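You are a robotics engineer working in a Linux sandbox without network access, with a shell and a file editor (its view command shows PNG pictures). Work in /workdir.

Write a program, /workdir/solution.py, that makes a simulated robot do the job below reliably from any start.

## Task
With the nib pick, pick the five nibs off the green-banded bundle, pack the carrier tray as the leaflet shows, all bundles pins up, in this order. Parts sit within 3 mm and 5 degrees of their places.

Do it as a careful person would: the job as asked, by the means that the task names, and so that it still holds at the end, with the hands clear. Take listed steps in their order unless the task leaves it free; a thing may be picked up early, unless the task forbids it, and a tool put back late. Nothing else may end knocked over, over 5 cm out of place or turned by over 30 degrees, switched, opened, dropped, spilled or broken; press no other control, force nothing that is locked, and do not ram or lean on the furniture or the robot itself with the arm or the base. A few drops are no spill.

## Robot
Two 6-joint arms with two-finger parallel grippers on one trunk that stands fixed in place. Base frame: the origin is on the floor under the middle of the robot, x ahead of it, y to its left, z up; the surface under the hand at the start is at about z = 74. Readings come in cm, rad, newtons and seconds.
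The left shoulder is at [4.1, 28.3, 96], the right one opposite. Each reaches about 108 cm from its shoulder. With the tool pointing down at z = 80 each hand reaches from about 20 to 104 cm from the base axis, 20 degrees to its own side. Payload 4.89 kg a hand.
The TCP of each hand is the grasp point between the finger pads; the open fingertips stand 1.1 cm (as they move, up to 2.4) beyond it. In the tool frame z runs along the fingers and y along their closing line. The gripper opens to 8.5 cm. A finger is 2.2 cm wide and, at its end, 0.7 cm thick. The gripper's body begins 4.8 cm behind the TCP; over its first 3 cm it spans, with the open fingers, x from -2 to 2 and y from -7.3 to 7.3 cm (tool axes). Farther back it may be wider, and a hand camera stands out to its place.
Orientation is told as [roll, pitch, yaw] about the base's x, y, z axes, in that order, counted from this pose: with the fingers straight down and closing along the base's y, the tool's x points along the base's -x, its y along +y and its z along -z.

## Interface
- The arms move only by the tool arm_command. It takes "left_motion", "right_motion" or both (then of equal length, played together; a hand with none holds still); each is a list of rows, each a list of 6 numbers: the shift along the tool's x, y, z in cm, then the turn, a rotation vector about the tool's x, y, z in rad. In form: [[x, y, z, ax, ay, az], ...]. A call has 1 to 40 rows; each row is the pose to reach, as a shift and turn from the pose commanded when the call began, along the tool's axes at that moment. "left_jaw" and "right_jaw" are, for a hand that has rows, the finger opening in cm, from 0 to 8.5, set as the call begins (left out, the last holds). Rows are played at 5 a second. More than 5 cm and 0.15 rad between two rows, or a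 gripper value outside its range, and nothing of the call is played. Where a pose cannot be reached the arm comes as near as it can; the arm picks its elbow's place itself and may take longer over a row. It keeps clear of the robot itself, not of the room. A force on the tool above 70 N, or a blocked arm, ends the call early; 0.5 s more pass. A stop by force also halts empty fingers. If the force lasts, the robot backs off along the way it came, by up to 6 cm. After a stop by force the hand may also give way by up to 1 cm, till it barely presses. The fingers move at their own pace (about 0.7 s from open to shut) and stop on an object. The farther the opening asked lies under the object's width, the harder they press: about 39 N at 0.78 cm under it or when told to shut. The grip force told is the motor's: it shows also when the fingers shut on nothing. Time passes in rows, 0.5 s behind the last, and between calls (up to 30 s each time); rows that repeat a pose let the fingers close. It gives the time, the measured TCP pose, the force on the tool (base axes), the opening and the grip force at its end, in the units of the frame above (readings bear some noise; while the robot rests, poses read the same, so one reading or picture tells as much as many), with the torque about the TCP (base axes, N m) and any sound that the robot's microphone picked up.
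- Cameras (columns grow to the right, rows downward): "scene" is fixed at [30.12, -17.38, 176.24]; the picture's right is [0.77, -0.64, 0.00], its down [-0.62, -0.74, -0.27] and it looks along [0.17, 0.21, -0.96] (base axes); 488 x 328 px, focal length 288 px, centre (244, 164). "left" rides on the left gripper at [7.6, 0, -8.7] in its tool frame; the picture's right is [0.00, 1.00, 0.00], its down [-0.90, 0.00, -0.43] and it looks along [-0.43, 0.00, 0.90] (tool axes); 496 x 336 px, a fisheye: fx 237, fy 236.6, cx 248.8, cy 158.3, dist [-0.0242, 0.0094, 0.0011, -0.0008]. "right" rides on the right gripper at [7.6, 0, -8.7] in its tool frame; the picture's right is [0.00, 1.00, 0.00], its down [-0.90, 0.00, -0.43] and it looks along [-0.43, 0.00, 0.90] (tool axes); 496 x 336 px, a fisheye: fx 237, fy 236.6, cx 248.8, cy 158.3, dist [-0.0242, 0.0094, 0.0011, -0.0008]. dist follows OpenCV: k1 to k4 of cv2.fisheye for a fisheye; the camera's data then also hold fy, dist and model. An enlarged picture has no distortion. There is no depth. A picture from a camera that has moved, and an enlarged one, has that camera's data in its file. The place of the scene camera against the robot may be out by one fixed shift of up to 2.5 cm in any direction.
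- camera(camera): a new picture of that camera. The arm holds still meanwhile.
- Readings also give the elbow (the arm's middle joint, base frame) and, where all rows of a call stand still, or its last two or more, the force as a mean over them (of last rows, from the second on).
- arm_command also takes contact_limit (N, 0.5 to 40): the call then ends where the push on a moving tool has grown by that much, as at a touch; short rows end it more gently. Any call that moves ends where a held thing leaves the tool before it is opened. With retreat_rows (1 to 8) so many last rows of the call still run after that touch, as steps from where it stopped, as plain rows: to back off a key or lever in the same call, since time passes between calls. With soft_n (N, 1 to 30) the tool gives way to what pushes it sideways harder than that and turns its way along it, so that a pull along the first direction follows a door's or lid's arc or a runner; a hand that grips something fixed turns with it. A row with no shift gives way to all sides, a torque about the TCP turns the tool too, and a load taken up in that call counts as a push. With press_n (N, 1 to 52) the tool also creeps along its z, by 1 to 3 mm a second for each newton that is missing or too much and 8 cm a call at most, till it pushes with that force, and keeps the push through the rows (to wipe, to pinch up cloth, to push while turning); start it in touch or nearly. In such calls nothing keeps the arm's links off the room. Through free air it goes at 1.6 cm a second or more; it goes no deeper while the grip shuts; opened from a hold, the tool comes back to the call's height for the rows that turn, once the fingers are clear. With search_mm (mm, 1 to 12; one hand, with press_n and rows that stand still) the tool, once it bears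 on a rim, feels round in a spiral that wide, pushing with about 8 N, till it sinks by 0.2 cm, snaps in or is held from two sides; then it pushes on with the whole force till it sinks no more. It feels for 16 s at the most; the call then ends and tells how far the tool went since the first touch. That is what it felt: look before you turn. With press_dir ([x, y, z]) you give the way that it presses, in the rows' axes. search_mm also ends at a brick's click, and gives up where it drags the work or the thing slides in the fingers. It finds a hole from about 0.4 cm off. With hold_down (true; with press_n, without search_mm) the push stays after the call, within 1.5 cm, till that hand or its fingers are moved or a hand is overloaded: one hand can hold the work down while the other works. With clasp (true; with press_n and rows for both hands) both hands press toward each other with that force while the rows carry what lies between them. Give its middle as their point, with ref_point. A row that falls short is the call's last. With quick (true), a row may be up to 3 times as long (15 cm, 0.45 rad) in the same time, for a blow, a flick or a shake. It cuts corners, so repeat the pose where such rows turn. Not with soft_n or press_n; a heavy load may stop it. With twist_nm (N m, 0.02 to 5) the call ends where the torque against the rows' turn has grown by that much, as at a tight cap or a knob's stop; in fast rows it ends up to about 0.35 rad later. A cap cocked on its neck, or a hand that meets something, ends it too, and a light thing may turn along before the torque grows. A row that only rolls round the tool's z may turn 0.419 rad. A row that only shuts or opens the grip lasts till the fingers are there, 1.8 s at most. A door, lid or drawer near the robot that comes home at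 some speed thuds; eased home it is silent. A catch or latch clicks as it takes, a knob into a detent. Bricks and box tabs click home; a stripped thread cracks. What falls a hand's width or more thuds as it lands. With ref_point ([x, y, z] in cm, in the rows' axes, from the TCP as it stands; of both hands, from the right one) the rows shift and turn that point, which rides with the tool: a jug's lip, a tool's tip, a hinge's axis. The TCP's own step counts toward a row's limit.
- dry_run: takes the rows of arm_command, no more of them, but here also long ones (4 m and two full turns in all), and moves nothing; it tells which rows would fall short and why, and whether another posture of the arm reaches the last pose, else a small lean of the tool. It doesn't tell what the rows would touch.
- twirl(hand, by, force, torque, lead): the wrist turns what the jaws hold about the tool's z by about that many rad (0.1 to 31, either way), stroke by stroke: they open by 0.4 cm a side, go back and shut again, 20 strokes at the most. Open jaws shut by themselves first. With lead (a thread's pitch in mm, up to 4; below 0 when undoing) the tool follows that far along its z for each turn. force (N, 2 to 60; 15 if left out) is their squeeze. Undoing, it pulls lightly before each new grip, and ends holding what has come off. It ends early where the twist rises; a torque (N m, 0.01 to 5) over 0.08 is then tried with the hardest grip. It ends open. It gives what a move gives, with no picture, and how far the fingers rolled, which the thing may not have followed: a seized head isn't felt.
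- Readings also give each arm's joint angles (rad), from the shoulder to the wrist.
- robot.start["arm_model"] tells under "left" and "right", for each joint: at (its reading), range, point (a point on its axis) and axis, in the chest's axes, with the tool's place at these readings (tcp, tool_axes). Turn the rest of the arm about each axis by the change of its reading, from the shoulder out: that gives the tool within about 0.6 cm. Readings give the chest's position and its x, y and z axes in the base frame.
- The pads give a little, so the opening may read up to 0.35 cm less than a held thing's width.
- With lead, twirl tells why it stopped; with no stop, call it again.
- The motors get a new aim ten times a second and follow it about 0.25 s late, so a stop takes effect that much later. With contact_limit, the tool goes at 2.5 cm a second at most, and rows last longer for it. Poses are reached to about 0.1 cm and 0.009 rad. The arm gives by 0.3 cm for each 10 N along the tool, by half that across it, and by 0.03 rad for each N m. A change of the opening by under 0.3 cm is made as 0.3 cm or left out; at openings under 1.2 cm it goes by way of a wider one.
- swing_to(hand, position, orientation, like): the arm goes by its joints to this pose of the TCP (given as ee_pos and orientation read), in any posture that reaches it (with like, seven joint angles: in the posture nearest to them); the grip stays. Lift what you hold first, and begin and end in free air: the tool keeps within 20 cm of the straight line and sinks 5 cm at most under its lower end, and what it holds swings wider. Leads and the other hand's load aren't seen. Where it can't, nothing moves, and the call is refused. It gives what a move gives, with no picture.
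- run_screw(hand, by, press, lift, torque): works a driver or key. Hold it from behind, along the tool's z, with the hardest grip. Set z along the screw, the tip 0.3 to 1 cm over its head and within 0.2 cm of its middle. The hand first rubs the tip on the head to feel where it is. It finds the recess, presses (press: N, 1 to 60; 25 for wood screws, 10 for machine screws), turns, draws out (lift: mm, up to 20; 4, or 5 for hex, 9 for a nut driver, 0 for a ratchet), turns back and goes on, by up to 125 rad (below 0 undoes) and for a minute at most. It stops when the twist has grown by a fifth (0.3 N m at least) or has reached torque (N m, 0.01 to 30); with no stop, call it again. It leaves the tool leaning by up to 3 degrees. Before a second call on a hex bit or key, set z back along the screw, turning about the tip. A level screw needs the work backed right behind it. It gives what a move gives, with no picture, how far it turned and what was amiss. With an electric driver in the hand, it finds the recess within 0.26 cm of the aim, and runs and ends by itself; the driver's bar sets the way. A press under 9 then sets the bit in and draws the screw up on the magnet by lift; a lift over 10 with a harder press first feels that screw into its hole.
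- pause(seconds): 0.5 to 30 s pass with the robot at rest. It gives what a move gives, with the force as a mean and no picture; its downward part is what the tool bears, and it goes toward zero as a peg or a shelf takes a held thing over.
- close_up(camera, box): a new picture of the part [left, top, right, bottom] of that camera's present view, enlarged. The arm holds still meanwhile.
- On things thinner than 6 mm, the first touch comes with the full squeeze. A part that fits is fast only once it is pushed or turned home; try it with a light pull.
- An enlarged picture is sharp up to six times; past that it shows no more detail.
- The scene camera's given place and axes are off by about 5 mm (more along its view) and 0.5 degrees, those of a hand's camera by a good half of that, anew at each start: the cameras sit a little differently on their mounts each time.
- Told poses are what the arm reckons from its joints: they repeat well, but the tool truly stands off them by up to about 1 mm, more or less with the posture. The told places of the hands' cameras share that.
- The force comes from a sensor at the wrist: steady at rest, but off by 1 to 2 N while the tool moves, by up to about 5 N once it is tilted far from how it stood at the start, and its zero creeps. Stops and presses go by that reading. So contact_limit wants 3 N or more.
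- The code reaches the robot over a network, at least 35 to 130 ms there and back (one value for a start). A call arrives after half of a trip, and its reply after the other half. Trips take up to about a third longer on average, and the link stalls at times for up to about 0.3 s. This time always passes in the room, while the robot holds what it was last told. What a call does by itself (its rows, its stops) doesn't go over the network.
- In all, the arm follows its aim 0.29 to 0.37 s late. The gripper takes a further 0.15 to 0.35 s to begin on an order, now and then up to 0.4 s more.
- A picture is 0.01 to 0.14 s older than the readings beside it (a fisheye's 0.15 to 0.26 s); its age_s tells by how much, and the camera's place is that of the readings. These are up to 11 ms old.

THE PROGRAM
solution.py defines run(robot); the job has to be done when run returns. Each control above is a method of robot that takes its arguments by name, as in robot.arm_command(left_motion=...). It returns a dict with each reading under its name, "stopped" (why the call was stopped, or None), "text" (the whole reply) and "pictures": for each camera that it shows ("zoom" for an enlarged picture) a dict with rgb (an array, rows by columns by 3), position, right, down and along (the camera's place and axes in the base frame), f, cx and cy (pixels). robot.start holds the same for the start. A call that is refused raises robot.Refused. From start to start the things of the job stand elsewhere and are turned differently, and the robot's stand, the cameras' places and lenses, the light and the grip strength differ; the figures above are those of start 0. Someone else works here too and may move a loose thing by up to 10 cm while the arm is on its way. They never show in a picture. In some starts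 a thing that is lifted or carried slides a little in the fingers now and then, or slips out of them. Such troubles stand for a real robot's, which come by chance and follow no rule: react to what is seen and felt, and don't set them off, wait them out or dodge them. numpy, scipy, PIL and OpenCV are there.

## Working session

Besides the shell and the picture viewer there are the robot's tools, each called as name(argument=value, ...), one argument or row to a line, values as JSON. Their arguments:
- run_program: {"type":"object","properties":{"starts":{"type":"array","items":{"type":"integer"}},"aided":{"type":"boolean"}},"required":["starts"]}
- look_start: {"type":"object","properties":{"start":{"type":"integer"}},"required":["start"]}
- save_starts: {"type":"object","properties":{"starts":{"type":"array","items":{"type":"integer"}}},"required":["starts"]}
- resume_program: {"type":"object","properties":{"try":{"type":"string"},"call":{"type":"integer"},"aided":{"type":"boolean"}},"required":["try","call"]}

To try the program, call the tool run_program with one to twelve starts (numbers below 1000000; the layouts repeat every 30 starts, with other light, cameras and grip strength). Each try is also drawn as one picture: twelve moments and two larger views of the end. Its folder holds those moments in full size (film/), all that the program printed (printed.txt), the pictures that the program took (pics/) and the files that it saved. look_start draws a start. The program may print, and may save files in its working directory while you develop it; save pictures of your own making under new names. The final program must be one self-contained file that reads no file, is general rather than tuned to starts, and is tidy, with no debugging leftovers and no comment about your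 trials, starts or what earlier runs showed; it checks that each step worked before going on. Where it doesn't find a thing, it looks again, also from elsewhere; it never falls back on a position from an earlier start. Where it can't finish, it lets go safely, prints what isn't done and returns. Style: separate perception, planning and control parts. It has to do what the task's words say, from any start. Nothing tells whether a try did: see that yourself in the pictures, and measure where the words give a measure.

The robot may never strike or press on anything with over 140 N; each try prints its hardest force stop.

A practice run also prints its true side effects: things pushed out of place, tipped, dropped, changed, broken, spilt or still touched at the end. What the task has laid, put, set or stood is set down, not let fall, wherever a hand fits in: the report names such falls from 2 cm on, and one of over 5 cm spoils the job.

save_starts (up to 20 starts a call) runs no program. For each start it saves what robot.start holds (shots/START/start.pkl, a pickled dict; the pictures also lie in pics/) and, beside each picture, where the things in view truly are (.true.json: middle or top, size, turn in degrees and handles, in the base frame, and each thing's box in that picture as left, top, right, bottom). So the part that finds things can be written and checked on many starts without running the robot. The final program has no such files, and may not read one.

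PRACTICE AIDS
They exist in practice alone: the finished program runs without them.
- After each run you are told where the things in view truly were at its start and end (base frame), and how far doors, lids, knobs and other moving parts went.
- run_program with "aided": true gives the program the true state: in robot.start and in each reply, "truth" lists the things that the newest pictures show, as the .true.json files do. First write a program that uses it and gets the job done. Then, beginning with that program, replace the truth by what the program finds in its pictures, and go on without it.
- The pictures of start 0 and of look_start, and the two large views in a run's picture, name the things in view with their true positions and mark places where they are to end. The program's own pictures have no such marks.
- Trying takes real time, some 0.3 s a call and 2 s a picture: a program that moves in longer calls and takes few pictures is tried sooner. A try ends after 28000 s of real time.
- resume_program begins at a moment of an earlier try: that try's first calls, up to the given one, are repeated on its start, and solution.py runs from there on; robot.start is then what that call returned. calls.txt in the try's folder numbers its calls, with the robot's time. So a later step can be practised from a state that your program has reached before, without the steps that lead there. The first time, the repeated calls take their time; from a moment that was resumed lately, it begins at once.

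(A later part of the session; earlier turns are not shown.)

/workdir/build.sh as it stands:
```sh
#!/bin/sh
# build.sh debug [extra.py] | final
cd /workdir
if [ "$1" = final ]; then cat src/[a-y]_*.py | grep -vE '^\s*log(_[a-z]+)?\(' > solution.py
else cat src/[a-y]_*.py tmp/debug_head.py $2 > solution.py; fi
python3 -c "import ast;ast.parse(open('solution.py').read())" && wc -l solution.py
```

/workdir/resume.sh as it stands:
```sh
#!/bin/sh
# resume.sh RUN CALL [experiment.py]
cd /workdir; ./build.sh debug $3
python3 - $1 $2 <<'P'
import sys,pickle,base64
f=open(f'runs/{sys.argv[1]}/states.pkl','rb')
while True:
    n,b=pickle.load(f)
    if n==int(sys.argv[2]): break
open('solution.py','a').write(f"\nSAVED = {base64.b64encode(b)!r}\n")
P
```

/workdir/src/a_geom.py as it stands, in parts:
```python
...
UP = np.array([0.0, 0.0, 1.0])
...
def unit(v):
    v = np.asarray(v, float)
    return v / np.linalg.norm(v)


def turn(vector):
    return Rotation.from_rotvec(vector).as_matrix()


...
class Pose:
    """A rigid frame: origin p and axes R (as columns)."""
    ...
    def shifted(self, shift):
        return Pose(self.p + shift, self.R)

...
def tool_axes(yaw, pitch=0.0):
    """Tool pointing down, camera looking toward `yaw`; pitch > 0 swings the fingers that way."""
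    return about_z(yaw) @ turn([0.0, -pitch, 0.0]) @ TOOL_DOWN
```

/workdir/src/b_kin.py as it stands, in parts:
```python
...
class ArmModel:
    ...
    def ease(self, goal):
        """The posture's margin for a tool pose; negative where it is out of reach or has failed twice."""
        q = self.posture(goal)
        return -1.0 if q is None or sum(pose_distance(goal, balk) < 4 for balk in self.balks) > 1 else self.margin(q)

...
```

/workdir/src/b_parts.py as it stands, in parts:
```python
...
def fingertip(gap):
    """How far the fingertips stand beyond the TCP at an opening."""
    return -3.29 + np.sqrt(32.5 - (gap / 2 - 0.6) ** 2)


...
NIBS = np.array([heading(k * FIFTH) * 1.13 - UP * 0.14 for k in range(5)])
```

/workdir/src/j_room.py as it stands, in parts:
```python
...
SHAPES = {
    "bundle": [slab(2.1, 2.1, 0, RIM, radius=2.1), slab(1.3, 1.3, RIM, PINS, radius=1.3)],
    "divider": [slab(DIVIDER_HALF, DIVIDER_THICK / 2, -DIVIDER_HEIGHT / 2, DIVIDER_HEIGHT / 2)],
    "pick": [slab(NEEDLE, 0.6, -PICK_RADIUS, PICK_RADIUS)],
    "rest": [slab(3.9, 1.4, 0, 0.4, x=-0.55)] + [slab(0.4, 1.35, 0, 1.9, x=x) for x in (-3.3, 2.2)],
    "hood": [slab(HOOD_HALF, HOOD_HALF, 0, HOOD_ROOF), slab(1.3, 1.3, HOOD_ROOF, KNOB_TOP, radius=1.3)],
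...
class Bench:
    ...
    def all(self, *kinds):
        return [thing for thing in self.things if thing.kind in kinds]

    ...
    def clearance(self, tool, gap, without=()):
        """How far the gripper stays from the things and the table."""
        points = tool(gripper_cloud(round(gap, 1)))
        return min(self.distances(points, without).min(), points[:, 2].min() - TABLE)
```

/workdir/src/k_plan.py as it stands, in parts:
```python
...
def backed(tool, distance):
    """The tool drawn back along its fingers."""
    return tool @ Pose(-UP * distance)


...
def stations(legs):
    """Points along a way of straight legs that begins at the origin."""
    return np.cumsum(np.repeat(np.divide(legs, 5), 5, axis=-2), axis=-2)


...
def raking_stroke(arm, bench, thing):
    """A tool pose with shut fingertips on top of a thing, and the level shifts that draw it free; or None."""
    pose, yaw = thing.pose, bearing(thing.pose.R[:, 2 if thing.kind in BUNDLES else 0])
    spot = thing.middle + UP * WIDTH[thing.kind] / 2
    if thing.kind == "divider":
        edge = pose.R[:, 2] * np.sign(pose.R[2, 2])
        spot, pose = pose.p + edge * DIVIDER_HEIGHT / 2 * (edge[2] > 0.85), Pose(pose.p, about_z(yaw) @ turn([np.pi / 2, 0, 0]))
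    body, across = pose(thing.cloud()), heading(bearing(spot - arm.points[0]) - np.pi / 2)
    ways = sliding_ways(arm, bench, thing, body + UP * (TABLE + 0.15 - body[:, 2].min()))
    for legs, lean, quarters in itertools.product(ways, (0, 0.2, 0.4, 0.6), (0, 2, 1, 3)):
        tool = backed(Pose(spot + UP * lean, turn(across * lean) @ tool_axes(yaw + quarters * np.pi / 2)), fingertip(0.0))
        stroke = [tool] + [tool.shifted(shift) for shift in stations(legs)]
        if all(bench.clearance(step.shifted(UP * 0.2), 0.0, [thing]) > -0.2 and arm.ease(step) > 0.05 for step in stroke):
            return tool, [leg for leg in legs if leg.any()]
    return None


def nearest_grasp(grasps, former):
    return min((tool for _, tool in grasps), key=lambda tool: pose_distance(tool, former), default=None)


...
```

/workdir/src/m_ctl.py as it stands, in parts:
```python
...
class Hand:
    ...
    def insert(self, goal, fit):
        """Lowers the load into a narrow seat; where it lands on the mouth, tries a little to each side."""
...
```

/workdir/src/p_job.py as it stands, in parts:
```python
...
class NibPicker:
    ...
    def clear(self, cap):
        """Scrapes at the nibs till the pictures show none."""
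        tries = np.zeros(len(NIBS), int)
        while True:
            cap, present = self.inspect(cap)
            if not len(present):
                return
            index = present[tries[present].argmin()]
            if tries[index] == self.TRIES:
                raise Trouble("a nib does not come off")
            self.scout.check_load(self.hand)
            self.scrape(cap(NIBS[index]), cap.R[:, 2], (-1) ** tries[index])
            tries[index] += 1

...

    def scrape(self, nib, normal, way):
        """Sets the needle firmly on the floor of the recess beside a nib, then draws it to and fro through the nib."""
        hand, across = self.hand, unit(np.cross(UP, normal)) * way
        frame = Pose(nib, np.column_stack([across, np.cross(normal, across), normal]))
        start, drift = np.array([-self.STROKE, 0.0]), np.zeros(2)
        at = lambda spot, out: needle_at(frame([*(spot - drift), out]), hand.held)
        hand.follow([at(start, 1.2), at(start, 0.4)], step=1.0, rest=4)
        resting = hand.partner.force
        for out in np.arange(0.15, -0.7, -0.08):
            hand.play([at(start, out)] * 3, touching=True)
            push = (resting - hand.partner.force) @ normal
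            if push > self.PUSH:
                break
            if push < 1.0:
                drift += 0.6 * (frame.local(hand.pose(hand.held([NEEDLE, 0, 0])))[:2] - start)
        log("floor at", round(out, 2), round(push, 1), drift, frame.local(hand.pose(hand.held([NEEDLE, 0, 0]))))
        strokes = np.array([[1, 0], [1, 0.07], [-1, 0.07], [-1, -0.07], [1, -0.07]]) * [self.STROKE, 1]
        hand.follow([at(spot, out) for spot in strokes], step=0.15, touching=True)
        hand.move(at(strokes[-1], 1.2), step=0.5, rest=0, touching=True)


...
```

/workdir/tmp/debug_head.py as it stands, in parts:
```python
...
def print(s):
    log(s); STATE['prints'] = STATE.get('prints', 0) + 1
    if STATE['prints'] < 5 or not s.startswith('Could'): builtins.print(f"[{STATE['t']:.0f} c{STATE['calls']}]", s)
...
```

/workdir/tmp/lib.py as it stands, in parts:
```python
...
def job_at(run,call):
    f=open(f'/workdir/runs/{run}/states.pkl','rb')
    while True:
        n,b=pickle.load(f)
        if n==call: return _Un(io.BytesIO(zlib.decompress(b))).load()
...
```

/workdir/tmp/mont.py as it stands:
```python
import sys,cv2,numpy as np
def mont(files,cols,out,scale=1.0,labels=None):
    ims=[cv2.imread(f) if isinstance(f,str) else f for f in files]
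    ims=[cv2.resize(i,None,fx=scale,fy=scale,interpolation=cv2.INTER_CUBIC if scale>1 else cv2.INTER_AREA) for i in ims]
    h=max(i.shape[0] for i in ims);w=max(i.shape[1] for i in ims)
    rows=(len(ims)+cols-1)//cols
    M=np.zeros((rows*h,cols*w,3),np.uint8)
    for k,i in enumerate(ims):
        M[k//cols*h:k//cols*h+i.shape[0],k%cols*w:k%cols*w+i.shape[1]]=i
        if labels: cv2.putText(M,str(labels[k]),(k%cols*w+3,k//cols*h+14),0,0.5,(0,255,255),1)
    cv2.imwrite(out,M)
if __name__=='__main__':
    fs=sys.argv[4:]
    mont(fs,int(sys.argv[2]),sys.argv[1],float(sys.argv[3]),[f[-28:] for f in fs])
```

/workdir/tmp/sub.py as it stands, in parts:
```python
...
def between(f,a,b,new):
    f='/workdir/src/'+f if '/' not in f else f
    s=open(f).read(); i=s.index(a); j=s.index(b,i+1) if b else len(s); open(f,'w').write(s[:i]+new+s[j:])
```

View /workdir/runs/031_start216/film.png

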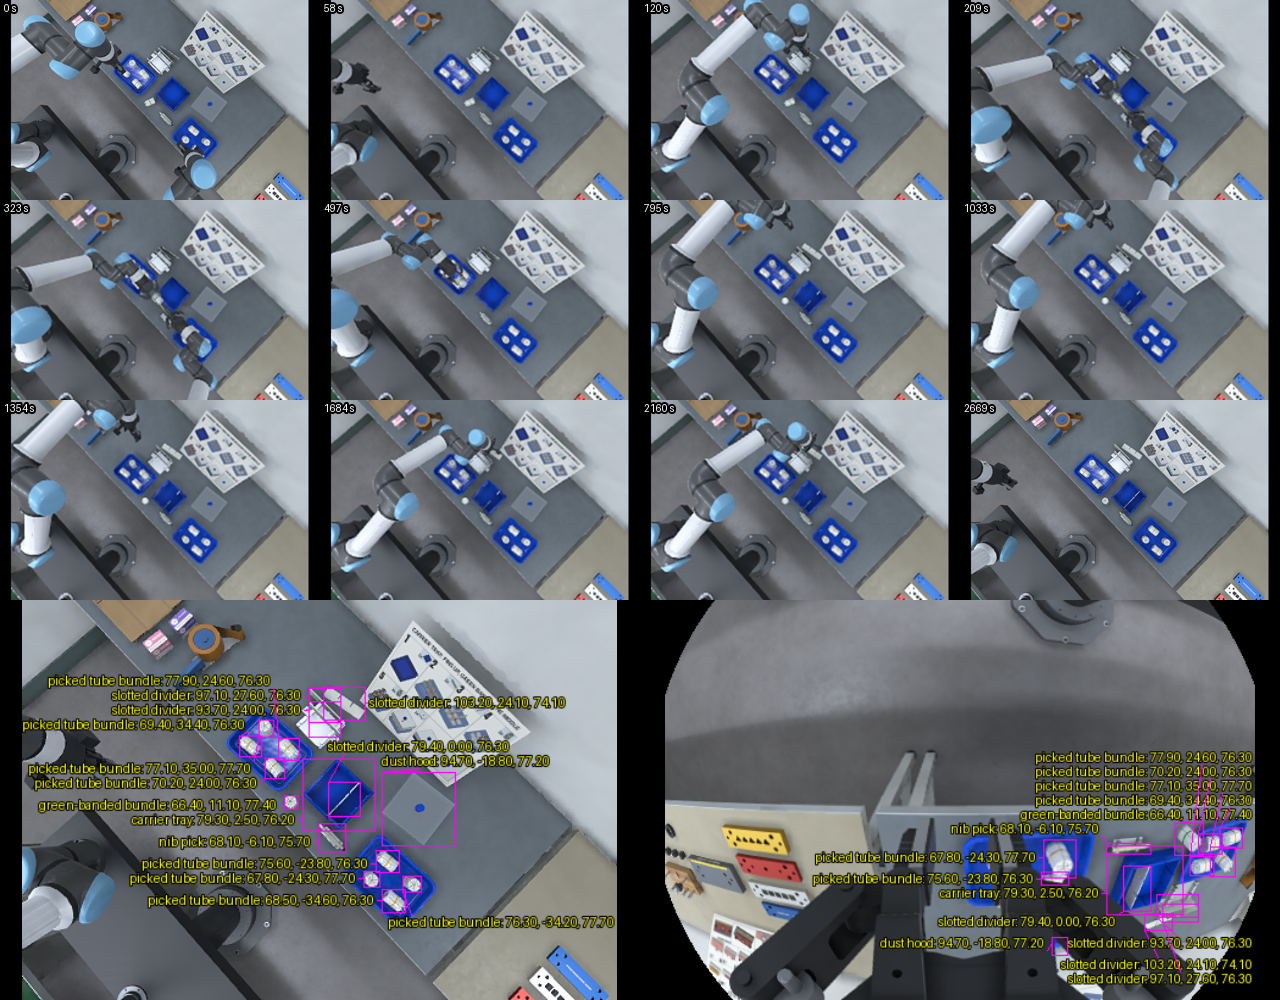

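```bash
cd /workdir && for d in runs/03[01]_* runs/027_*; do echo -n "$d $(grep -c 'floor at' $d/log.txt)  "; grep -m3 "seen pick.*tilt 1" $d/log.txt | tail -1 | sed 's/.*vs truth//' | tr '\n' ' '; grep 'floor at' $d/log.txt | awk '{printf "%s ", $6}'; echo; done; cat src/h_pick.py
```

```text
runs/030_start216 9   [-0.09 -0.1  -0.01] yaw 89.8/-90.0 tilt 17.5/15 -0.33 -0.17 -0.17 -0.25 -0.41 -0.25 -0.33 -0.17 -0.25 
runs/030_start222 5   [-0.1  -0.09 -0.01] yaw 90.1/-90.0 tilt 14.8/15 -0.33 -0.33 -0.25 -0.33 -0.33 
runs/030_start223 5   [-0.01 -0.01  0.  ] yaw 89.8/-90.0 tilt 14.6/15 -0.41 -0.41 -0.49 -0.33 -0.49 
runs/030_start224 5   [-0.01 -0.01 -0.08] yaw 89.8/-90.0 tilt 17.4/17 -0.41 -0.41 -0.33 -0.41 -0.41 
runs/030_start225 5   [ 0.08 -0.09 -0.01] yaw 90.1/-90.0 tilt 14.2/15 -0.49 -0.33 -0.33 -0.41 -0.41 
runs/030_start226 5   [-0.03 -0.06 -0.07] yaw 89.7/-90.0 tilt 14.6/15 -0.17 -0.49 -0.41 -0.41 -0.41 
runs/030_start227 5   [-0.15  0.05 -0.08] yaw 89.9/-90.0 tilt 14.7/16 -0.41 -0.41 -0.41 -0.33 -0.49 
runs/030_start228 5   [-0.06 -0.13  0.01] yaw 89.8/-90.0 tilt 17.1/18 -0.49 -0.41 -0.41 -0.49 -0.33 
runs/030_start229 5   [ 0.03 -0.07  0.05] yaw 89.9/-90.0 tilt 17.9/18 -0.41 -0.25 -0.25 -0.09 -0.33 
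runs/030_start230 5   [-0.05 -0.03 -0.11] yaw 90.0/-90.0 tilt 15.2/15 -0.41 -0.41 -0.17 -0.33 -0.49 
runs/030_start231 5   [-0.05 -0.13 -0.1 ] yaw 89.4/-90.0 tilt 18.1/19 -0.33 -0.17 -0.41 -0.25 -0.41 
runs/030_start232 6   [-0.05 -0.04 -0.03] yaw 89.7/-90.0 tilt 15.7/15 -0.33 -0.41 -0.33 -0.33 -0.25 -0.33 
runs/031_start216 12   [-0.08 -0.12 -0.02] yaw 89.6/-90.0 tilt 17.4/15 -0.17 -0.33 -0.25 -0.25 -0.33 -0.33 -0.33 -0.25 -0.25 -0.25 -0.17 -0.25 
runs/031_start223 5   [ 0.01 -0.07  0.01] yaw 89.9/-90.0 tilt 14.5/15 -0.41 -0.25 -0.41 -0.41 -0.41 
runs/031_start224 5   [ 0.01 -0.01  0.1 ] yaw 89.8/-90.0 tilt 18.9/20 -0.49 -0.57 -0.57 -0.33 -0.41 
runs/031_start225 5   [-0.01 -0.11 -0.1 ] yaw 90.3/-90.0 tilt 14.6/15 -0.49 -0.49 -0.57 -0.41 -0.41 
runs/031_start229 5   [-0.03 -0.1   0.02] yaw 89.8/-90.0 tilt 16.5/16 -0.33 -0.25 -0.33 -0.41 -0.25 
runs/031_start233 5   [-0.04 -0.14 -0.04] yaw 90.1/-90.0 tilt 17.5/17 -0.41 -0.25 -0.41 -0.33 -0.33 
runs/031_start234 5   [ 0.04 -0.07 -0.03] yaw 90.0/-90.0 tilt 15.6/16 -0.49 -0.33 -0.41 -0.33 -0.57 
runs/031_start235 5   [-0.04 -0.03 -0.01] yaw 89.7/-90.0 tilt 17.2/18 -0.49 -0.41 -0.41 -0.41 -0.49 
runs/031_start236 5   [-0.06 -0.05 -0.12] yaw 89.8/-90.0 tilt 14.1/15 -0.41 -0.33 -0.41 -0.41 -0.33 
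runs/031_start237 5   [ 0.07  0.01 -0.03] yaw 90.0/-90.0 tilt 15.0/15 -0.41 -0.41 -0.41 -0.49 -0.49 
runs/031_start238 5   [-0.06 -0.11 -0.04] yaw 89.8/-90.0 tilt 15.2/15 -0.33 -0.49 -0.41 -0.41 -0.33 
runs/031_start239 5   [-0.02  0.05 -0.05] yaw 90.2/-90.0 tilt 15.9/15 -0.33 -0.33 -0.33 -0.25 -0.25 
runs/027_start106 5   [ 0.   -0.04 -0.04] yaw 89.7/-90.0 tilt 14.9/15 -0.41 -0.33 -0.41 -0.33 -0.57 
runs/027_start107 5   [-0.06 -0.12 -0.06] yaw 90.0/-90.0 tilt 15.5/15 -0.25 -0.33 -0.33 -0.41 -0.41 
runs/027_start108 5   [ 0.03 -0.07  0.01] yaw 89.7/-90.0 tilt 15.8/16 -0.33 -0.33 -0.33 -0.33 -0.33 
runs/027_start109 5   [-0.01 -0.08 -0.01] yaw 89.7/-90.0 tilt 16.5/16 -0.49 -0.41 -0.41 -0.33 -0.41 
runs/027_start110 5   [ 0.02 -0.07 -0.04] yaw 89.9/-90.0 tilt 15.1/15 -0.41 -0.41 -0.33 -0.25 -0.33 
runs/027_start111 5   [-0.06 -0.03 -0.01] yaw 89.5/-90.0 tilt 15.0/15 -0.33 -0.33 -0.33 -0.33 -0.33 
runs/027_start112 5   [-0.1  -0.09 -0.08] yaw 89.6/-90.0 tilt 14.7/15 -0.49 -0.41 -0.49 -0.33 -0.41 
runs/027_start113 5   [-0.08 -0.03 -0.02] yaw 89.9/-90.0 tilt 14.7/15 -0.41 -0.49 -0.49 -0.41 -0.65 
runs/027_start114 5   [-0.03 -0.07 -0.1 ] yaw 89.7/-90.0 tilt 16.8/16 -0.49 -0.41 -0.25 -0.33 -0.41 
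runs/027_start115 5   [-0.06 -0.05 -0.03] yaw 89.7/-90.0 tilt 16.9/17 -0.41 -0.41 -0.49 -0.41 -0.33 
runs/027_start116 5   [-0.1   0.01 -0.02] yaw 90.1/-90.0 tilt 14.5/15 -0.41 -0.33 -0.41 -0.41 -0.41 
runs/027_start135 5   [-0.08 -0.06  0.01] yaw 90.2/-90.0 tilt 16.2/17 -0.41 -0.49 -0.41 -0.41 -0.41 


# ------------------------------------------------- perception: pick and hood

def pick_edges(view, pose, reach):
    tape = outline(view, pose, [PICK_TAPE], 2.0)
    points, normals = outline(view, pose, [PICK_CONE], 2.0)
    bare = points[:, 0] > 4.6
    return [Edges(view, pose, *tape, warmth(view.rgb), reach, 5, share=1.0),
            Edges(view, pose, points[bare], normals[bare], greyness(view.rgb), reach, 4, share=1.0)]


def fit_pick(view, pose, freedoms, doubt=0.6):
    scale = view.scale(pose.p)
    return fit_pose(pose, lambda p, reach: pick_edges(view, p, reach), freedoms,
                    [max(2.0, r * scale) for r in (doubt, 0.3, 0.2, 0.1)], max(1.0, scale / 20))


def picks(view, centre, half):
    """The nib pick, as a frame in its middle with x toward the needle: a warm shaft between a black and a white end."""
    top = TopMap([view], TABLE + 1.4, centre, half + 8.0, 0.1)
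    warm, level = warmth(top.rgb), np.log(greyness(top.rgb) + 10)
    yaws, scores = np.radians(np.arange(0, 360, 3.0)), []
    for yaw in yaws:
        strip = Strip(top, yaw)
        tint, grey = strip.take(np.clip(warm, -15, 45)), strip.take(level)
        shaft = [strip.mean(tint, x - 1.3, x + 1.3, 0.5) for x in (-3.1, -0.3, 2.5)]
        proud = np.min([part - np.maximum(strip.aside(part, -1.1), strip.aside(part, 1.1)) for part in shaft], axis=0)
        ends = strip.mean(grey, 4.4, 5.1, 0.3) - strip.mean(grey, -6.15, -5.6, 0.3)
        scores.append(strip.give(np.minimum(proud / 20, ends) + 0.2 * ends))
    found = []
    for pose, _ in top.best_places(scores, yaws, 0.6, 6.0, 2):
        close = view.eye.p[2] < pose.p[2] + 30
        height = fit_pick(view, pose, free(x=0.4, y=0.4, z=1.0, yaw=0.05))[0].p[2] - TABLE if close else PICK_REST
        pose.p = view.at_height(view.project(pose.p), TABLE + (PICK_REST if height > 1.1 else PICK_RADIUS))
        pose, share = fit_pick(view, pose, free(x=0.4, y=0.4, yaw=0.05))
        if share > 0.55:
            found.append(pose)
    return found


def hood_edges(view, pose, reach):
    """The edges of the clear hood's roof, but for those that have the foot of a wall close beside them."""
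    sides = [about_z(k * np.pi / 2) for k in range(4)]
    sides = [side for side in sides if not -0.3 < pose.local(view.eye.p) @ side[:, 0] - HOOD_HALF < 6]
    edge = np.array([[HOOD_HALF, y, HOOD_ROOF] for y in np.arange(-7.6, 7.7, 0.25)])
    points, outward = np.vstack([edge @ side.T for side in sides]), np.repeat([side[:, 0] for side in sides], len(edge), axis=0)
    return Edges(view, pose, points, picture_normals(view, pose, points, outward), view.rgb.mean(axis=-1), reach, 2.5, share=1.0)


def knobs(view, centre, half, base=TABLE):
    """Places of small round blue patches with no blue near them."""
    top = TopMap([view], base + KNOB_TOP - 0.6, centre, half + 4.5, 0.2)
    blue, radius = blueness(top.rgb) > 0.25, np.hypot(*top.stencil(4.5, 0.0))
    score = top.mean_under(blue, radius < 1.0) - 2 * top.mean_under(blue, (radius > 2.4) & (radius < 4.4))
    return [pose.shifted(UP * (base - top.z)) for pose, _ in top.best_places([score], [0.0], 0.7, 5.0, 3)]


def hoods(view, centre, half, floor):
    """The dust hood, as a frame under its middle: a blue knob in the middle of a faint square."""
    found = []
    for base in (TABLE, TABLE + TRAY_LEDGE):
        for pose in knobs(view, centre, half, base):
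            pose, share = fit_knob(view, pose)
            if share > 0.35 and (floor(pose.p) > TABLE) == (base > TABLE):
                pose, share = fit_hood(view, pose @ Pose(R=about_z(hood_yaw(view, pose))), free(x=0.3, y=0.3, yaw=0.03))
                found += [pose] * (share > 0.5)
    return found


def hood_yaw(view, pose):
    grey, yaws, scores = view.rgb.mean(axis=-1), np.radians(np.arange(0, 90, 1.0)), []
    inner, outer = (np.array([[HOOD_HALF + step, y, HOOD_ROOF] for y in np.arange(-7.5, 7.6, 0.5)]) for step in (-0.3, 0.3))
    for yaw in np.r_[yaws, yaws + np.pi / 2, yaws + np.pi, yaws - np.pi / 2]:
        a, b = (view.project((pose @ Pose(R=about_z(yaw)))(line)) for line in (inner, outer))
        scores.append(np.mean(np.clip(view.sample(a, grey) - view.sample(b, grey), -5, 8) * view.shows(a) * view.shows(b)))
    return yaws[np.reshape(scores, (4, -1)).sum(axis=0).argmax()]


def knob_edges(view, pose, reach):
    return Edges(view, pose, *outline(view, pose, [KNOB], 1.0), blue_excess(view.rgb), reach, 14, share=1.0)


def fit_knob(view, pose):
    return fit_pose(pose, lambda p, reach: [knob_edges(view, p, reach)], free(x=0.4, y=0.4),
                    [max(2.0, r * view.scale(pose.p)) for r in (0.8, 0.4, 0.2)])


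def fit_hood(view, pose, freedoms):
    scale = view.scale(pose.p)
    return fit_pose(fit_knob(view, pose)[0], lambda p, reach: [hood_edges(view, p, reach), knob_edges(view, p, reach)], freedoms,
                    [max(2.0, r * scale) for r in (0.45, 0.3, 0.15)], max(1.0, scale / 14))


def trays(view, centre, half):
    top = TopMap([view], TABLE + TRAY_LEDGE, centre, half + 14.0, 0.3)
    found = []
    for pose, score in blue_frames(top, (8.1, 8.1), np.pi / 2, 4):
        pose, share = fit_blue(view, pose.shifted(-UP * TRAY_LEDGE), TRAY_PARTS, free(x=1, y=1, yaw=0.1), 1.2)
        if score > 0.55 and share > 0.55:
            found.append(pose)
    return found
```

```bash
cd /workdir && python3 - <<'E'
import sys; sys.path.insert(0,'tmp'); from sub import *
sub('src/p_job.py','''self.scrape(cap(NIBS[index]), cap.R[:, 2], (-1) ** tries[index])''','''self.scrape(cap(NIBS[index]), cap.R[:, 2], tries[index])''')
sub('src/p_job.py','''    def scrape(self, nib, normal, way):
        """Sets the needle firmly on the floor of the recess beside a nib, then draws it to and fro through the nib."""
        hand, across = self.hand, unit(np.cross(UP, normal)) * way
''','''    def scrape(self, nib, normal, misses):
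        """Sets the needle firmly on the floor of the recess beside a nib, then draws it to and fro, more widely after each miss."""
        hand, across = self.hand, unit(np.cross(UP, normal)) * (-1) ** misses
''')
sub('src/p_job.py','''        strokes = np.array([[1, 0], [1, 0.07], [-1, 0.07], [-1, -0.07], [1, -0.07]]) * [self.STROKE, 1]
''','''        lines = np.arange(misses + 1, -misses - 2, -2) * 0.07
        strokes = np.array([[self.STROKE, 0]] + [[self.STROKE * (-1) ** (k + end), line] for k, line in enumerate(lines) for end in (0, 1)])
''')
between('src/k_plan.py','''    for legs, lean, quarters in itertools.product(ways''','''def nearest_grasp''','''    tools = [backed(Pose(spot + UP * lean, turn(across * lean) @ tool_axes(yaw + quarters * np.pi / 2)), fingertip(0.0))
             for lean in (0, 0.15, 0.3, 0.45, 0.6) for quarters in (0, 2, 1, 3)]
    for room in (0.3, -0.1):
        passes = lambda tool: bench.clearance(tool.shifted(UP * 0.2), 0.0, [thing]) > room and arm.ease(tool) > 0.05
        for legs, tool in itertools.product(ways, filter(passes, tools)):
            if all(passes(tool.shifted(shift)) for shift in stations(legs)):
                return tool, [leg for leg in legs if leg.any()]
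    return None


''')
E
sed -n '/^def raking_stroke/,/^def nearest_grasp/p' src/k_plan.py; cat tmp/lib.py | head -60; cat src/m_ctl.py
```

```text
def raking_stroke(arm, bench, thing):
    """A tool pose with shut fingertips on top of a thing, and the level shifts that draw it free; or None."""
    pose, yaw = thing.pose, bearing(thing.pose.R[:, 2 if thing.kind in BUNDLES else 0])
    spot = thing.middle + UP * WIDTH[thing.kind] / 2
    if thing.kind == "divider":
        edge = pose.R[:, 2] * np.sign(pose.R[2, 2])
        spot, pose = pose.p + edge * DIVIDER_HEIGHT / 2 * (edge[2] > 0.85), Pose(pose.p, about_z(yaw) @ turn([np.pi / 2, 0, 0]))
    body, across = pose(thing.cloud()), heading(bearing(spot - arm.points[0]) - np.pi / 2)
    ways = sliding_ways(arm, bench, thing, body + UP * (TABLE + 0.15 - body[:, 2].min()))
    tools = [backed(Pose(spot + UP * lean, turn(across * lean) @ tool_axes(yaw + quarters * np.pi / 2)), fingertip(0.0))
             for lean in (0, 0.15, 0.3, 0.45, 0.6) for quarters in (0, 2, 1, 3)]
    for room in (0.3, -0.1):
        passes = lambda tool: bench.clearance(tool.shifted(UP * 0.2), 0.0, [thing]) > room and arm.ease(tool) > 0.05
        for legs, tool in itertools.product(ways, filter(passes, tools)):
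            if all(passes(tool.shifted(shift)) for shift in stations(legs)):
                return tool, [leg for leg in legs if leg.any()]
    return None


def nearest_grasp(grasps, former):
import glob,pickle,sys
sys.path.insert(0,'/workdir/tmp')
for _f in sorted(glob.glob('/workdir/src/[a-y]_*.py')): exec(compile(open(_f).read(),_f,'exec'))
np.set_printoptions(precision=3,suppress=True,linewidth=170)
def start(s): return pickle.load(open(f'/workdir/shots/{s}/start.pkl','rb'))
def models(s=0):
    d=start(s); return {h:ArmModel(d['arm_model'][h],np.array(d['chest position'])) for h in HANDS}
import builtins
DEBUG=True
def log(*a): print(*a)
def load(name):
    d=pickle.load(open(name if name.endswith('.pkl') else name+'.pkl','rb')); v=View.__new__(View); v.__dict__.update(d)
    v.rgb=(cv2.imdecode(d['rgb'],1) if d['rgb'].ndim<3 else d['rgb']).astype(np.float32); v.told=Pose(*d['told']); v.eye=Pose(*d['eye']); v.focal=float(np.ravel(v.focal)[0])
    v.blocked=np.unpackbits(d['blocked']).reshape(v.rgb.shape[:2])>0 if 'blocked' in d else np.zeros(v.rgb.shape[:2],bool)
    if 'tool' in d: v.tool=Pose(*d['tool'])
    return v
def rectify(v,o,ex,ey,rx,ry,s,grid=1.0,gain=1.0):
    """plane picture with grid; x right, y down"""
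    xs=np.arange(rx[0],rx[1],1/s); ys=np.arange(ry[0],ry[1],1/s)
    X,Y=np.meshgrid(xs,ys); P=np.asarray(o,float)+X[...,None]*np.asarray(ex,float)+Y[...,None]*np.asarray(ey,float)
    uv=v.project(P); im=v.sample(uv); im[~v.shows(uv,border=0)]//=3
    im=np.ascontiguousarray((255*np.clip(im/255,0,1)**(1/gain))[...,::-1]).astype(np.uint8)
    if grid:
        ov=im.copy()
        for g in np.arange(np.ceil(rx[0]/grid)*grid,rx[1],grid):
            c=int(round((g-rx[0])*s)); ov[:,c:c+1]=(0,255,0); cv2.putText(im,f'{g:g}',(c+1,10),0,.35,(0,255,255),1)
        for g in np.arange(np.ceil(ry[0]/grid)*grid,ry[1],grid):
            c=int(round((g-ry[0])*s)); ov[c:c+1]=(0,255,0); cv2.putText(im,f'{g:g}',(1,c-1),0,.35,(0,255,255),1)
        m=(ov!=im).any(2)&(ov==(0,255,0)).all(2); im[m]=(im[m]*.65+ov[m]*.35).astype(np.uint8)
    return im
from mont import mont
CAL0={'left':np.array([.1386,-.1768,-.2161,.0057,-.0104,-.0022]),'right':np.array([.0398,-.0779,-.5435,-.0007,-.0057,-.0026])}
def oldv(n,h): return View(pickle.load(open(n+'.pkl','rb')),CAL0[h])
def draw(v,pts=(),edges=(),s=1):
    im=cv2.resize(np.ascontiguousarray(v.rgb[...,::-1]).astype(np.uint8),None,fx=s,fy=s,interpolation=cv2.INTER_CUBIC)
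    for k,P in enumerate(pts):
        for u in v.project(np.atleast_2d(P)): cv2.circle(im,tuple(int(round(a)) for a in np.clip((u+.5)*s-.5,-9,9999)),1,[(0,0,255),(0,255,0),(255,0,255),(0,255,255),(255,255,0)][k%5],-1)
    for e in edges:
        for u in e.pixels: cv2.circle(im,tuple(int(round(a)) for a in (u+.5)*s-.5),1,(0,255,255),-1)
    return im
S12=[2,4,5,6,15,19,20,29]
def truth(d):
    T={}
    for t in pickle.load(open(d+'truth.pkl','rb')): T.setdefault(t['name'],[]).append(t)
    return T
def bgr(rgb): return np.ascontiguousarray(np.clip(rgb,0,255)[...,::-1]).astype(np.uint8)
def loadc(s,n):
    v=load(f'runs/012_start{s}/'+n); v.eye=v.told.nudged(pickle.load(open('tmp/cal12.pkl','rb'))[s,n.split('_')[0]]); return v
def bench_of(v):
    b=Bench()
    for kind,p,R,lost,seat,held in v.things:
        if kind=='rack': continue
        t=b.add(kind,Pose(p,R))
        if seat: t.seat=b.one('tray').pose.inverse()@t.pose
    b.front=min(t.pose.p[0] for t in b.all('bin'))-BIN_HALF[0]-1
    return b
import io,zlib
class _Un(pickle.Unpickler):
    def persistent_load(self, pid): return {'none': lambda a: None, 'class': lambda a: globals()[a], 'array': lambda a: np.zeros(a, np.uint8)}[pid[0]](pid[1])
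def job_at(run,call):


# ----------------------------------------------------------- control: a hand

class Hand:
    """One arm with its gripper and camera; takes poses in the base frame."""

    ROW_CM, ROW_RAD, ROWS = 4.5, 0.14, 40

    def __init__(self, robot, name, bench):
        self.robot, self.name, self.bench, self.partner = robot, name, bench, None
        start = robot.start
        self.arm = ArmModel(start["arm_model"][name], np.array(start["chest position"], float))
        self.correction = np.zeros(6)
        self.load, self.held, self.width = None, None, 0.0  # the thing in the fingers, its pose in the tool frame, its width
        self.note(start)
        self.aim, self.jaw = self.pose, None
        self.lens = start["pictures"].get(name) or robot.camera(camera=name)["pictures"][name]
        self.mounts = [self.pose.inverse() @ camera_pose(self.lens)]

    def note(self, reply):
        get = lambda key: np.array(reply[f"{self.name}_{key}"], float)
        self.pose = Pose(get("ee_pos"), Rotation.from_euler("xyz", get("orientation")).as_matrix() @ TOOL_DOWN)
        self.joints = get("joint angles")[ArmModel.USED]
        self.force, self.gap = get("force"), float(get("finger_gap"))
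        if self.load:
            self.load.pose = self.pose @ self.held

    def play(self, poses, jaw=None, touching=False, **options):
        """Goes through the poses, one per row; tells why it was stopped, or None."""
        poses = list(poses)
        while poses:
            rows = [self.aim.twist_to(pose) for pose in poses[:self.ROWS]]
            rows = list(itertools.takewhile(lambda row: np.linalg.norm(row[3:]) < 2.0, rows))
            orders = {f"{self.name}_motion": [row.tolist() for row in rows]}
            if jaw is not None and jaw != self.jaw:
                self.jaw = orders[f"{self.name}_jaw"] = float(jaw)
            reply = self.robot.arm_command(**orders, **options)
            self.note(reply)
            self.partner.note(reply)
            self.aim, poses = poses[len(rows) - 1], poses[len(rows):]
            miss = self.aim.twist_to(self.pose)
            off, askew = (0, 0) if touching else np.linalg.norm(miss.reshape(2, 3), axis=1)
            stopped = reply["stopped"] or ("fell short" if off > 0.8 or askew > 0.05 else None)
            log_reply(self, reply, stopped, miss)
            if stopped or "press_n" in options:
                self.aim = self.pose
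            elif not poses:
                # Rows count from the robot's own aim, which shows only in where the arm settles.
                self.aim = Pose((self.pose if off > 0.09 else self.aim).p, (self.pose if askew > 0.007 else self.aim).R)
            self.feel_load()
            self.partner.feel_load()
            if stopped:
                return stopped
        return None

    def feel_load(self):
        if self.load and self.gap < min(0.6 * self.width, self.width - 0.22):
            thing, self.load = self.load, None
            raise thing.missing(f"the {thing.kind} slipped out of the {self.name} hand")

    def line(self, goal, step=ROW_CM, start=None):
        start = start or self.aim
        twist = start.twist_to(goal)
        count = max(1, int(np.ceil(max(np.linalg.norm(twist[:3]) / step, np.linalg.norm(twist[3:]) / self.ROW_RAD))))
        return [start.blend(goal, (i + 1) / count) for i in range(count)]

    def follow(self, way, step=ROW_CM, rest=2, **options):
        poses = [self.aim]
        for goal in way:
            if np.abs(poses[-1].twist_to(goal)).max() > 1e-6:
                poses += self.line(goal, step, poses[-1])
        return self.play(poses[1:] + poses[-1:] * max(rest, len(poses) < 2), **options)

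    def move(self, goal, **options):
        return self.follow([goal], **options)

    def shift(self, by, **options):
        return self.move(self.arm.within(self.aim.shifted(by)), **options)

    def set_jaw(self, opening):
        return self.play([self.aim] * 5, jaw=opening, touching=True)

    def fly(self, goal, jaw=None):
        """Goes briskly above the things, and slowly, feeling for a touch, where it sinks among them."""
        way = way_over(self.arm, self.bench, self.aim, self.joints, goal, self.cloud())
        sinks = way[-1].p[2] > goal.p[2] + 0.5
        stopped = self.follow(way + [goal] * (not sinks), step=3.0 if self.load else self.ROW_CM, rest=1 if sinks else 2, jaw=jaw)
        if sinks and not stopped:
            stopped = self.move(goal, step=0.5, contact_limit=12)
        if stopped:
            self.arm.balks.append(goal)
            raise Trouble(f"the {self.name} hand was stopped on its way: {stopped}")

    def park(self):
        spot = Pose([42, 43 * SIDE[self.name], 108], tool_axes(0))
        if apart(self.pose.p, spot.p) > 1:
            self.fly(spot)

    def travel(self, goal, jaw=None):
        """Goes over everything to a pose, with the other hand out of the way unless that holds something."""
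        if not self.partner.load:
            self.partner.park()
        self.fly(goal, None if self.load else jaw)

    def creep(self, goal, limit):
        """Moves slowly toward a pose unless a push of `limit` N stops it; tells how far from the pose it is."""
        self.move(goal, step=0.5, contact_limit=limit, touching=True)
        return np.linalg.norm(self.pose.p - goal.p)

    def lower(self, goal, limit, mouth=0.0):
        """Lowers the tool till it bears on something, slowest near `goal` and the height `mouth`; tells how far above `goal` it is."""
        heights = [self.aim.p[2] - goal.p[2]]
        while heights[-1] > -0.8:
            heights.append(heights[-1] - (0.12 if -0.8 < heights[-1] - mouth < 0.8 or heights[-1] < 0.8 else 0.5))
        level, shares = self.aim.shifted(-UP * heights[0]), np.interp(heights, [mouth + 0.5, max(heights[0], mouth + 0.6)], [0, 1])
        way = [goal.blend(level, share).shifted(UP * height) for height, share in zip(heights, shares)]
        self.play(way[1:], contact_limit=limit, touching=True)
        return self.pose.p[2] - goal.p[2]

    def insert(self, goal, fit):
        """Lowers the load into a narrow seat; where it lands on the mouth, tries a little to each side."""
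        height = self.lower(goal, fit.push, fit.mouth)
        for eighths in (0, 4, 2, 6, 1, 5, 3, 7):
            log("inserted", round(height, 2))
            if not fit.sunk < height < fit.mouth + 0.8:
                break
            aside = goal.shifted(heading(goal.yaw + eighths * np.pi / 4) * fit.play * (1.3 if eighths % 2 else 1))
            self.follow([self.aim.shifted(UP * 0.7), aside.shifted(UP * (height + 0.7))], step=0.4, touching=True)
            height = self.lower(aside, fit.push, height)
        return height

    def grip(self, thing):
        self.width = grip_width(thing, self.pose)
        self.set_jaw(0.0)
        log("gap", self.gap)
        if abs(self.gap - self.width) > min(0.45, 0.75 * self.width):
            self.let_go()
            raise thing.missing(f"the fingers did not close on the {thing.kind}")
        self.load, self.held = thing, centred(thing.kind, self.pose.inverse() @ thing.pose)
        thing.seat = thing.home = None

    def let_go(self, play=WIDE):
        """Opens the fingers and draws them back."""
        self.load = None
        self.set_jaw(self.width + play)
        self.move(backed(self.aim, 2.5), step=1.0, rest=0, touching=True)
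        self.move(self.arm.within(backed(self.aim, STAND_OFF - 2.5)), step=2.0, touching=True)

    def cloud(self):
        """Points all over the gripper and its load, in the tool frame."""
        own = gripper_cloud(round(self.gap, 1))
        return np.vstack([own, self.held(self.load.cloud())]) if self.load else own

    def mount(self):
        """The told place of the camera on the tool."""
        return Pose(np.mean([m.p for m in self.mounts], axis=0),
                    Rotation.from_matrix([m.R for m in self.mounts]).mean().as_matrix())

    def zoom(self, point, width):
        """An enlarged picture, about `width` cm wide, round a point."""
        lens = self.lens
        sight = (self.pose @ self.mount()).nudged(self.correction).local(point)
        aside = np.hypot(*sight[:2]) + 1e-9
        centre = np.array([lens["cx"], lens["cy"]]) + lens["f"] * sight[:2] / aside * np.arctan2(aside, sight[2])
        size = np.array(lens["rgb"].shape[1::-1])
        half = np.clip(lens["f"] * np.arctan(width / 2 / np.linalg.norm(sight)), 25, size.min() / 2)
        centre = np.clip(centre, half, size - half)
        reply = self.robot.close_up(camera=self.name, box=np.r_[centre - half, centre + half].tolist())
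        view = View(reply["pictures"]["zoom"], self.correction)
        self.mounts.append(self.pose.inverse() @ view.told)
        view.tool = view.told @ self.mount().inverse()
        slack = 0.1 if self.correction.any() else 0.6
        view.blocked = view.silhouette(map(view.tool, gripper_solids(self.gap)), view.focal * slack / 11)
        log_view(self, view)
        return view

    def panorama(self):
        return self.zoom(self.pose(CAMERA_AT + CAMERA_AXIS * 50), 200)
```

```bash
cd /workdir && sed -n 60,80p tmp/lib.py; cat > tmp/r1.py <<'E'
import sys,time; sys.path.insert(0,'tmp')
from lib import *
job=job_at('031_start216',368)
b=job.bench; 
for t in b.things: t.shape=SHAPES[t.kind]
th=[t for t in b.all('divider') if t.pose.p[0]>102][0]; arm=job.hands['left'].arm
t0=time.time(); r=raking_stroke(arm,b,th); print(r and (r[0].p,r[0].R,r[1]),time.time()-t0)
print(b.backdrop)
E
python3 tmp/r1.py
```

```text
def job_at(run,call):
    f=open(f'/workdir/runs/{run}/states.pkl','rb')
    while True:
        n,b=pickle.load(f)
        if n==call: return _Un(io.BytesIO(zlib.decompress(b))).load()
def log_change(*a): pass
def log_round(*a): pass
def refresh(j):
    for t in j.bench.things: t.shape=SHAPES[t.kind]
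    j.bench.__dict__.setdefault('avoided',[])
    for h in j.hands.values(): h.arm.__dict__.setdefault('balks',[])
    return j
(array([102.474,  24.235,  76.723]), array([[-0.176,  0.94 ,  0.291],
       [ 0.978,  0.2  , -0.054],
       [-0.108,  0.275, -0.955]]), [array([ 1.91 , 10.833,  0.   ]), array([-8.426,  7.071,  0.   ])]) 0.6608667373657227
(array([-65. , -64.7, -64.4, -64.1, -63.8, -63.5, -63.2, -62.9, -62.6, -62.3, -62. , -61.7, -61.4, -61.1, -60.8, -60.5, -60.2, -59.9, -59.6, -59.3, -59. , -58.7, -58.4,
       -58.1, -57.8, -57.5, -57.2, -56.9, -56.6, -56.3, -56. , -55.7, -55.4, -55.1, -54.8, -54.5, -54.2, -53.9, -53.6, -53.3, -53. , -52.7, -52.4, -52.1, -51.8, -51.5,
       -51.2, -50.9, -50.6, -50.3, -50. , -49.7, -49.4, -49.1, -48.8, -48.5, -48.2, -47.9, -47.6, -47.3, -47. , -46.7, -46.4, -46.1, -45.8, -45.5, -45.2, -44.9, -44.6,
       -44.3, -44. , -43.7, -43.4, -43.1, -42.8, -42.5, -42.2, -41.9, -41.6, -41.3, -41. , -40.7, -40.4, -40.1, -39.8, -39.5, -39.2, -38.9, -38.6, -38.3, -38. , -37.7,
       -37.4, -37.1, -36.8, -36.5, -36.2, -35.9, -35.6, -35.3, -35. , -34.7, -34.4, -34.1, -33.8, -33.5, -33.2, -32.9, -32.6, -32.3, -32. , -31.7, -31.4, -31.1, -30.8,
       -30.5, -30.2, -29.9, -29.6, -29.3, -29. , -28.7, -28.4, -28.1, -27.8, -27.5, -27.2, -26.9, -26.6, -26.3, -26. , -25.7, -25.4, -25.1, -24.8, -24.5, -24.2, -23.9,
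       -23.6, -23.3, -23. , -22.7, -22.4, -22.1, -21.8, -21.5, -21.2, -20.9, -20.6, -20.3, -20. , -19.7, -19.4, -19.1, -18.8, -18.5, -18.2, -17.9, -17.6, -17.3, -17. ,
       -16.7, -16.4, -16.1, -15.8, -15.5, -15.2, -14.9, -14.6, -14.3, -14. , -13.7, -13.4, -13.1, -12.8, -12.5, -12.2, -11.9, -11.6, -11.3, -11. , -10.7, -10.4, -10.1,
        -9.8,  -9.5,  -9.2,  -8.9,  -8.6,  -8.3,  -8. ,  -7.7,  -7.4,  -7.1,  -6.8,  -6.5,  -6.2,  -5.9,  -5.6,  -5.3,  -5. ,  -4.7,  -4.4,  -4.1,  -3.8,  -3.5,  -3.2,
        -2.9,  -2.6,  -2.3,  -2. ,  -1.7,  -1.4,  -1.1,  -0.8,  -0.5,  -0.2,   0.1,   0.4,   0.7,   1. ,   1.3,   1.6,   1.9,   2.2,   2.5,   2.8,   3.1,   3.4,   3.7,
         4. ,   4.3,   4.6,   4.9,   5.2,   5.5,   5.8,   6.1,   6.4,   6.7,   7. ,   7.3,   7.6,   7.9,   8.2,   8.5,   8.8,   9.1,   9.4,   9.7,  10. ,  10.3,  10.6,
        10.9,  11.2,  11.5,  11.8,  12.1,  12.4,  12.7,  13. ,  13.3,  13.6,  13.9,  14.2,  14.5,  14.8,  15.1,  15.4,  15.7,  16. ,  16.3,  16.6,  16.9,  17.2,  17.5,
        17.8,  18.1,  18.4,  18.7,  19. ,  19.3,  19.6,  19.9,  20.2,  20.5,  20.8,  21.1,  21.4,  21.7,  22. ,  22.3,  22.6,  22.9,  23.2,  23.5,  23.8,  24.1,  24.4,
        24.7,  25. ,  25.3,  25.6,  25.9,  26.2,  26.5,  26.8,  27.1,  27.4,  27.7,  28. ,  28.3,  28.6,  28.9,  29.2,  29.5,  29.8,  30.1,  30.4,  30.7,  31. ,  31.3,
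        31.6,  31.9,  32.2,  32.5,  32.8,  33.1,  33.4,  33.7,  34. ,  34.3,  34.6,  34.9,  35.2,  35.5,  35.8,  36.1,  36.4,  36.7,  37. ,  37.3,  37.6,  37.9,  38.2,
        38.5,  38.8,  39.1,  39.4,  39.7,  40. ,  40.3,  40.6,  40.9,  41.2,  41.5,  41.8,  42.1,  42.4,  42.7,  43. ,  43.3,  43.6,  43.9,  44.2,  44.5,  44.8,  45.1,
        45.4,  45.7,  46. ,  46.3,  46.6,  46.9,  47.2,  47.5,  47.8,  48.1,  48.4,  48.7,  49. ,  49.3,  49.6,  49.9,  50.2,  50.5,  50.8,  51.1,  51.4,  51.7,  52. ,
        52.3,  52.6,  52.9,  53.2,  53.5,  53.8,  54.1,  54.4,  54.7,  55. ,  55.3,  55.6,  55.9,  56.2,  56.5,  56.8,  57.1,  57.4,  57.7,  58. ,  58.3,  58.6,  58.9,
        59.2,  59.5,  59.8,  60.1,  60.4,  60.7,  61. ,  61.3,  61.6,  61.9,  62.2,  62.5,  62.8,  63.1,  63.4,  63.7,  64. ,  64.3,  64.6]), array([500. , 500. , 500. , 500. , 500. , 500. , 500. , 500. , 500. , 500. , 500. , 500. , 500. , 500. , 500. , 500. , 500. , 500. , 500. , 500. , 500. , 500. , 500. ,
       500. , 500. , 500. , 500. , 500. , 500. , 500. , 500. , 500. , 500. , 500. , 500. , 500. , 500. , 500. , 500. , 500. , 500. , 500. , 500. , 500. , 500. , 500. ,
       500. , 500. , 500. , 500. , 500. , 500. , 500. , 500. , 500. , 500. , 500. , 500. , 500. , 500. , 500. , 500. , 500. , 500. , 500. , 500. , 500. , 500. , 500. ,
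       500. , 500. , 500. , 500. , 500. , 500. , 500. , 500. , 500. , 500. , 500. , 500. , 500. , 500. , 500. , 500. , 500. , 500. , 500. , 500. , 500. , 500. , 500. ,
       500. , 500. , 500. , 500. , 500. , 500. , 500. , 500. , 500. , 500. , 500. , 500. , 500. , 500. , 500. , 500. , 500. , 500. , 500. , 500. , 500. , 500. , 500. ,
       500. , 500. , 500. , 500. , 500. , 500. , 500. , 500. , 500. , 500. , 500. , 500. , 500. , 500. , 500. , 500. , 112.5, 112.2, 111.6, 111.3, 110.7, 110.4, 110.1,
       109.5, 109.2, 108.9, 108.9, 107.4, 107.4, 107.4, 107.4, 107.4, 107.4, 107.4, 107.4, 107.4, 107.4, 107.4, 107.4, 107.4, 107.4, 107.4, 107.4, 107.4, 107.4, 107.4,
       107.4, 107.4, 107.4, 107.4, 107.4, 107.4, 107.4, 107.4, 107.4, 107.4, 107.4, 107.4, 107.4, 107.4, 107.4, 107.4, 107.4, 107.4, 107.1, 107.1, 107.1, 107.1, 107.1,
       107.1, 107.1, 107.1, 107.1, 107.1, 107.1, 107.1, 107.1, 107.1, 107.1, 107.1, 107.1, 107.1, 107.1, 107.1, 107.1, 107.1, 107.1, 107.1, 107.1, 107.1, 107.1, 107.1,
       107.1, 107.1, 107.1, 107.1, 107.1, 107.1, 107.1, 107.1, 107.1, 107.1, 107.1, 107.1, 107.1, 107.1, 107.1, 107.1, 107.1, 107.1, 107.1, 107.1, 107.1, 107.1, 107.1,
       107.4, 107.7, 108.6, 108.6, 108.6, 108.6, 108.6, 108.6, 108.6, 108.6, 108.6, 108.6, 108.6, 108.6, 108.6, 108.6, 108.6, 108.6, 108.6, 108.6, 108.6, 108.6, 108.6,
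       108.6, 108.6, 108.6, 108.6, 107.4, 107.4, 107.4, 107.4, 107.4, 107.4, 107.4, 107.4, 107.4, 107.4, 107.4, 107.4, 107.4, 107.4, 107.4, 107.4, 107.4, 107.4, 107.4,
       107.4, 107.4, 107.4, 107.4, 107.4, 107.4, 107.4, 107.4, 107.4, 107.4, 107.4, 107.4, 107.4, 107.4, 107.7, 108. , 108.3, 108.9, 109.2, 500. , 500. , 500. , 500. ,
       500. , 500. , 500. , 500. , 500. , 500. , 500. , 500. , 500. , 500. , 500. , 500. , 500. , 500. , 500. , 500. , 500. , 500. , 500. , 500. , 500. , 500. , 500. ,
       500. , 500. , 500. , 500. , 500. , 500. , 500. , 500. , 500. , 500. , 500. , 500. , 500. , 500. , 500. , 500. , 500. , 500. , 500. , 500. , 500. , 500. , 500. ,
       500. , 500. , 500. , 500. , 500. , 500. , 500. , 500. , 500. , 500. , 500. , 500. , 500. , 500. , 500. , 500. , 500. , 500. , 500. , 500. , 500. , 500. , 500. ,
       500. , 500. , 500. , 500. , 500. , 500. , 500. , 500. , 500. , 500. , 500. , 500. , 500. , 500. , 500. , 500. , 500. , 500. , 500. , 500. , 500. , 500. , 500. ,
       500. , 500. , 500. , 500. , 500. , 500. , 500. , 500. , 500. , 500. , 500. , 500. , 500. , 500. , 500. , 500. , 500. , 500. , 500. , 500. , 500. , 500. , 500. ,
       500. , 500. , 500. , 500. , 500. , 500. , 500. , 500. , 500. , 500. , 500. , 500. , 500. , 500. , 500. , 500. , 500. , 500. , 500. ]))
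```

```bash
cd /workdir && ./resume.sh 031_start216 360; grep -n "^36[0-2]\|^ *36[0-2]" runs/031_start216/calls.txt | cut -c1-150
```

```text
2951 solution.py
360:360 679.9 s arm_command
361:361 683.3 s arm_command
362:362 683.4 s close_up
```

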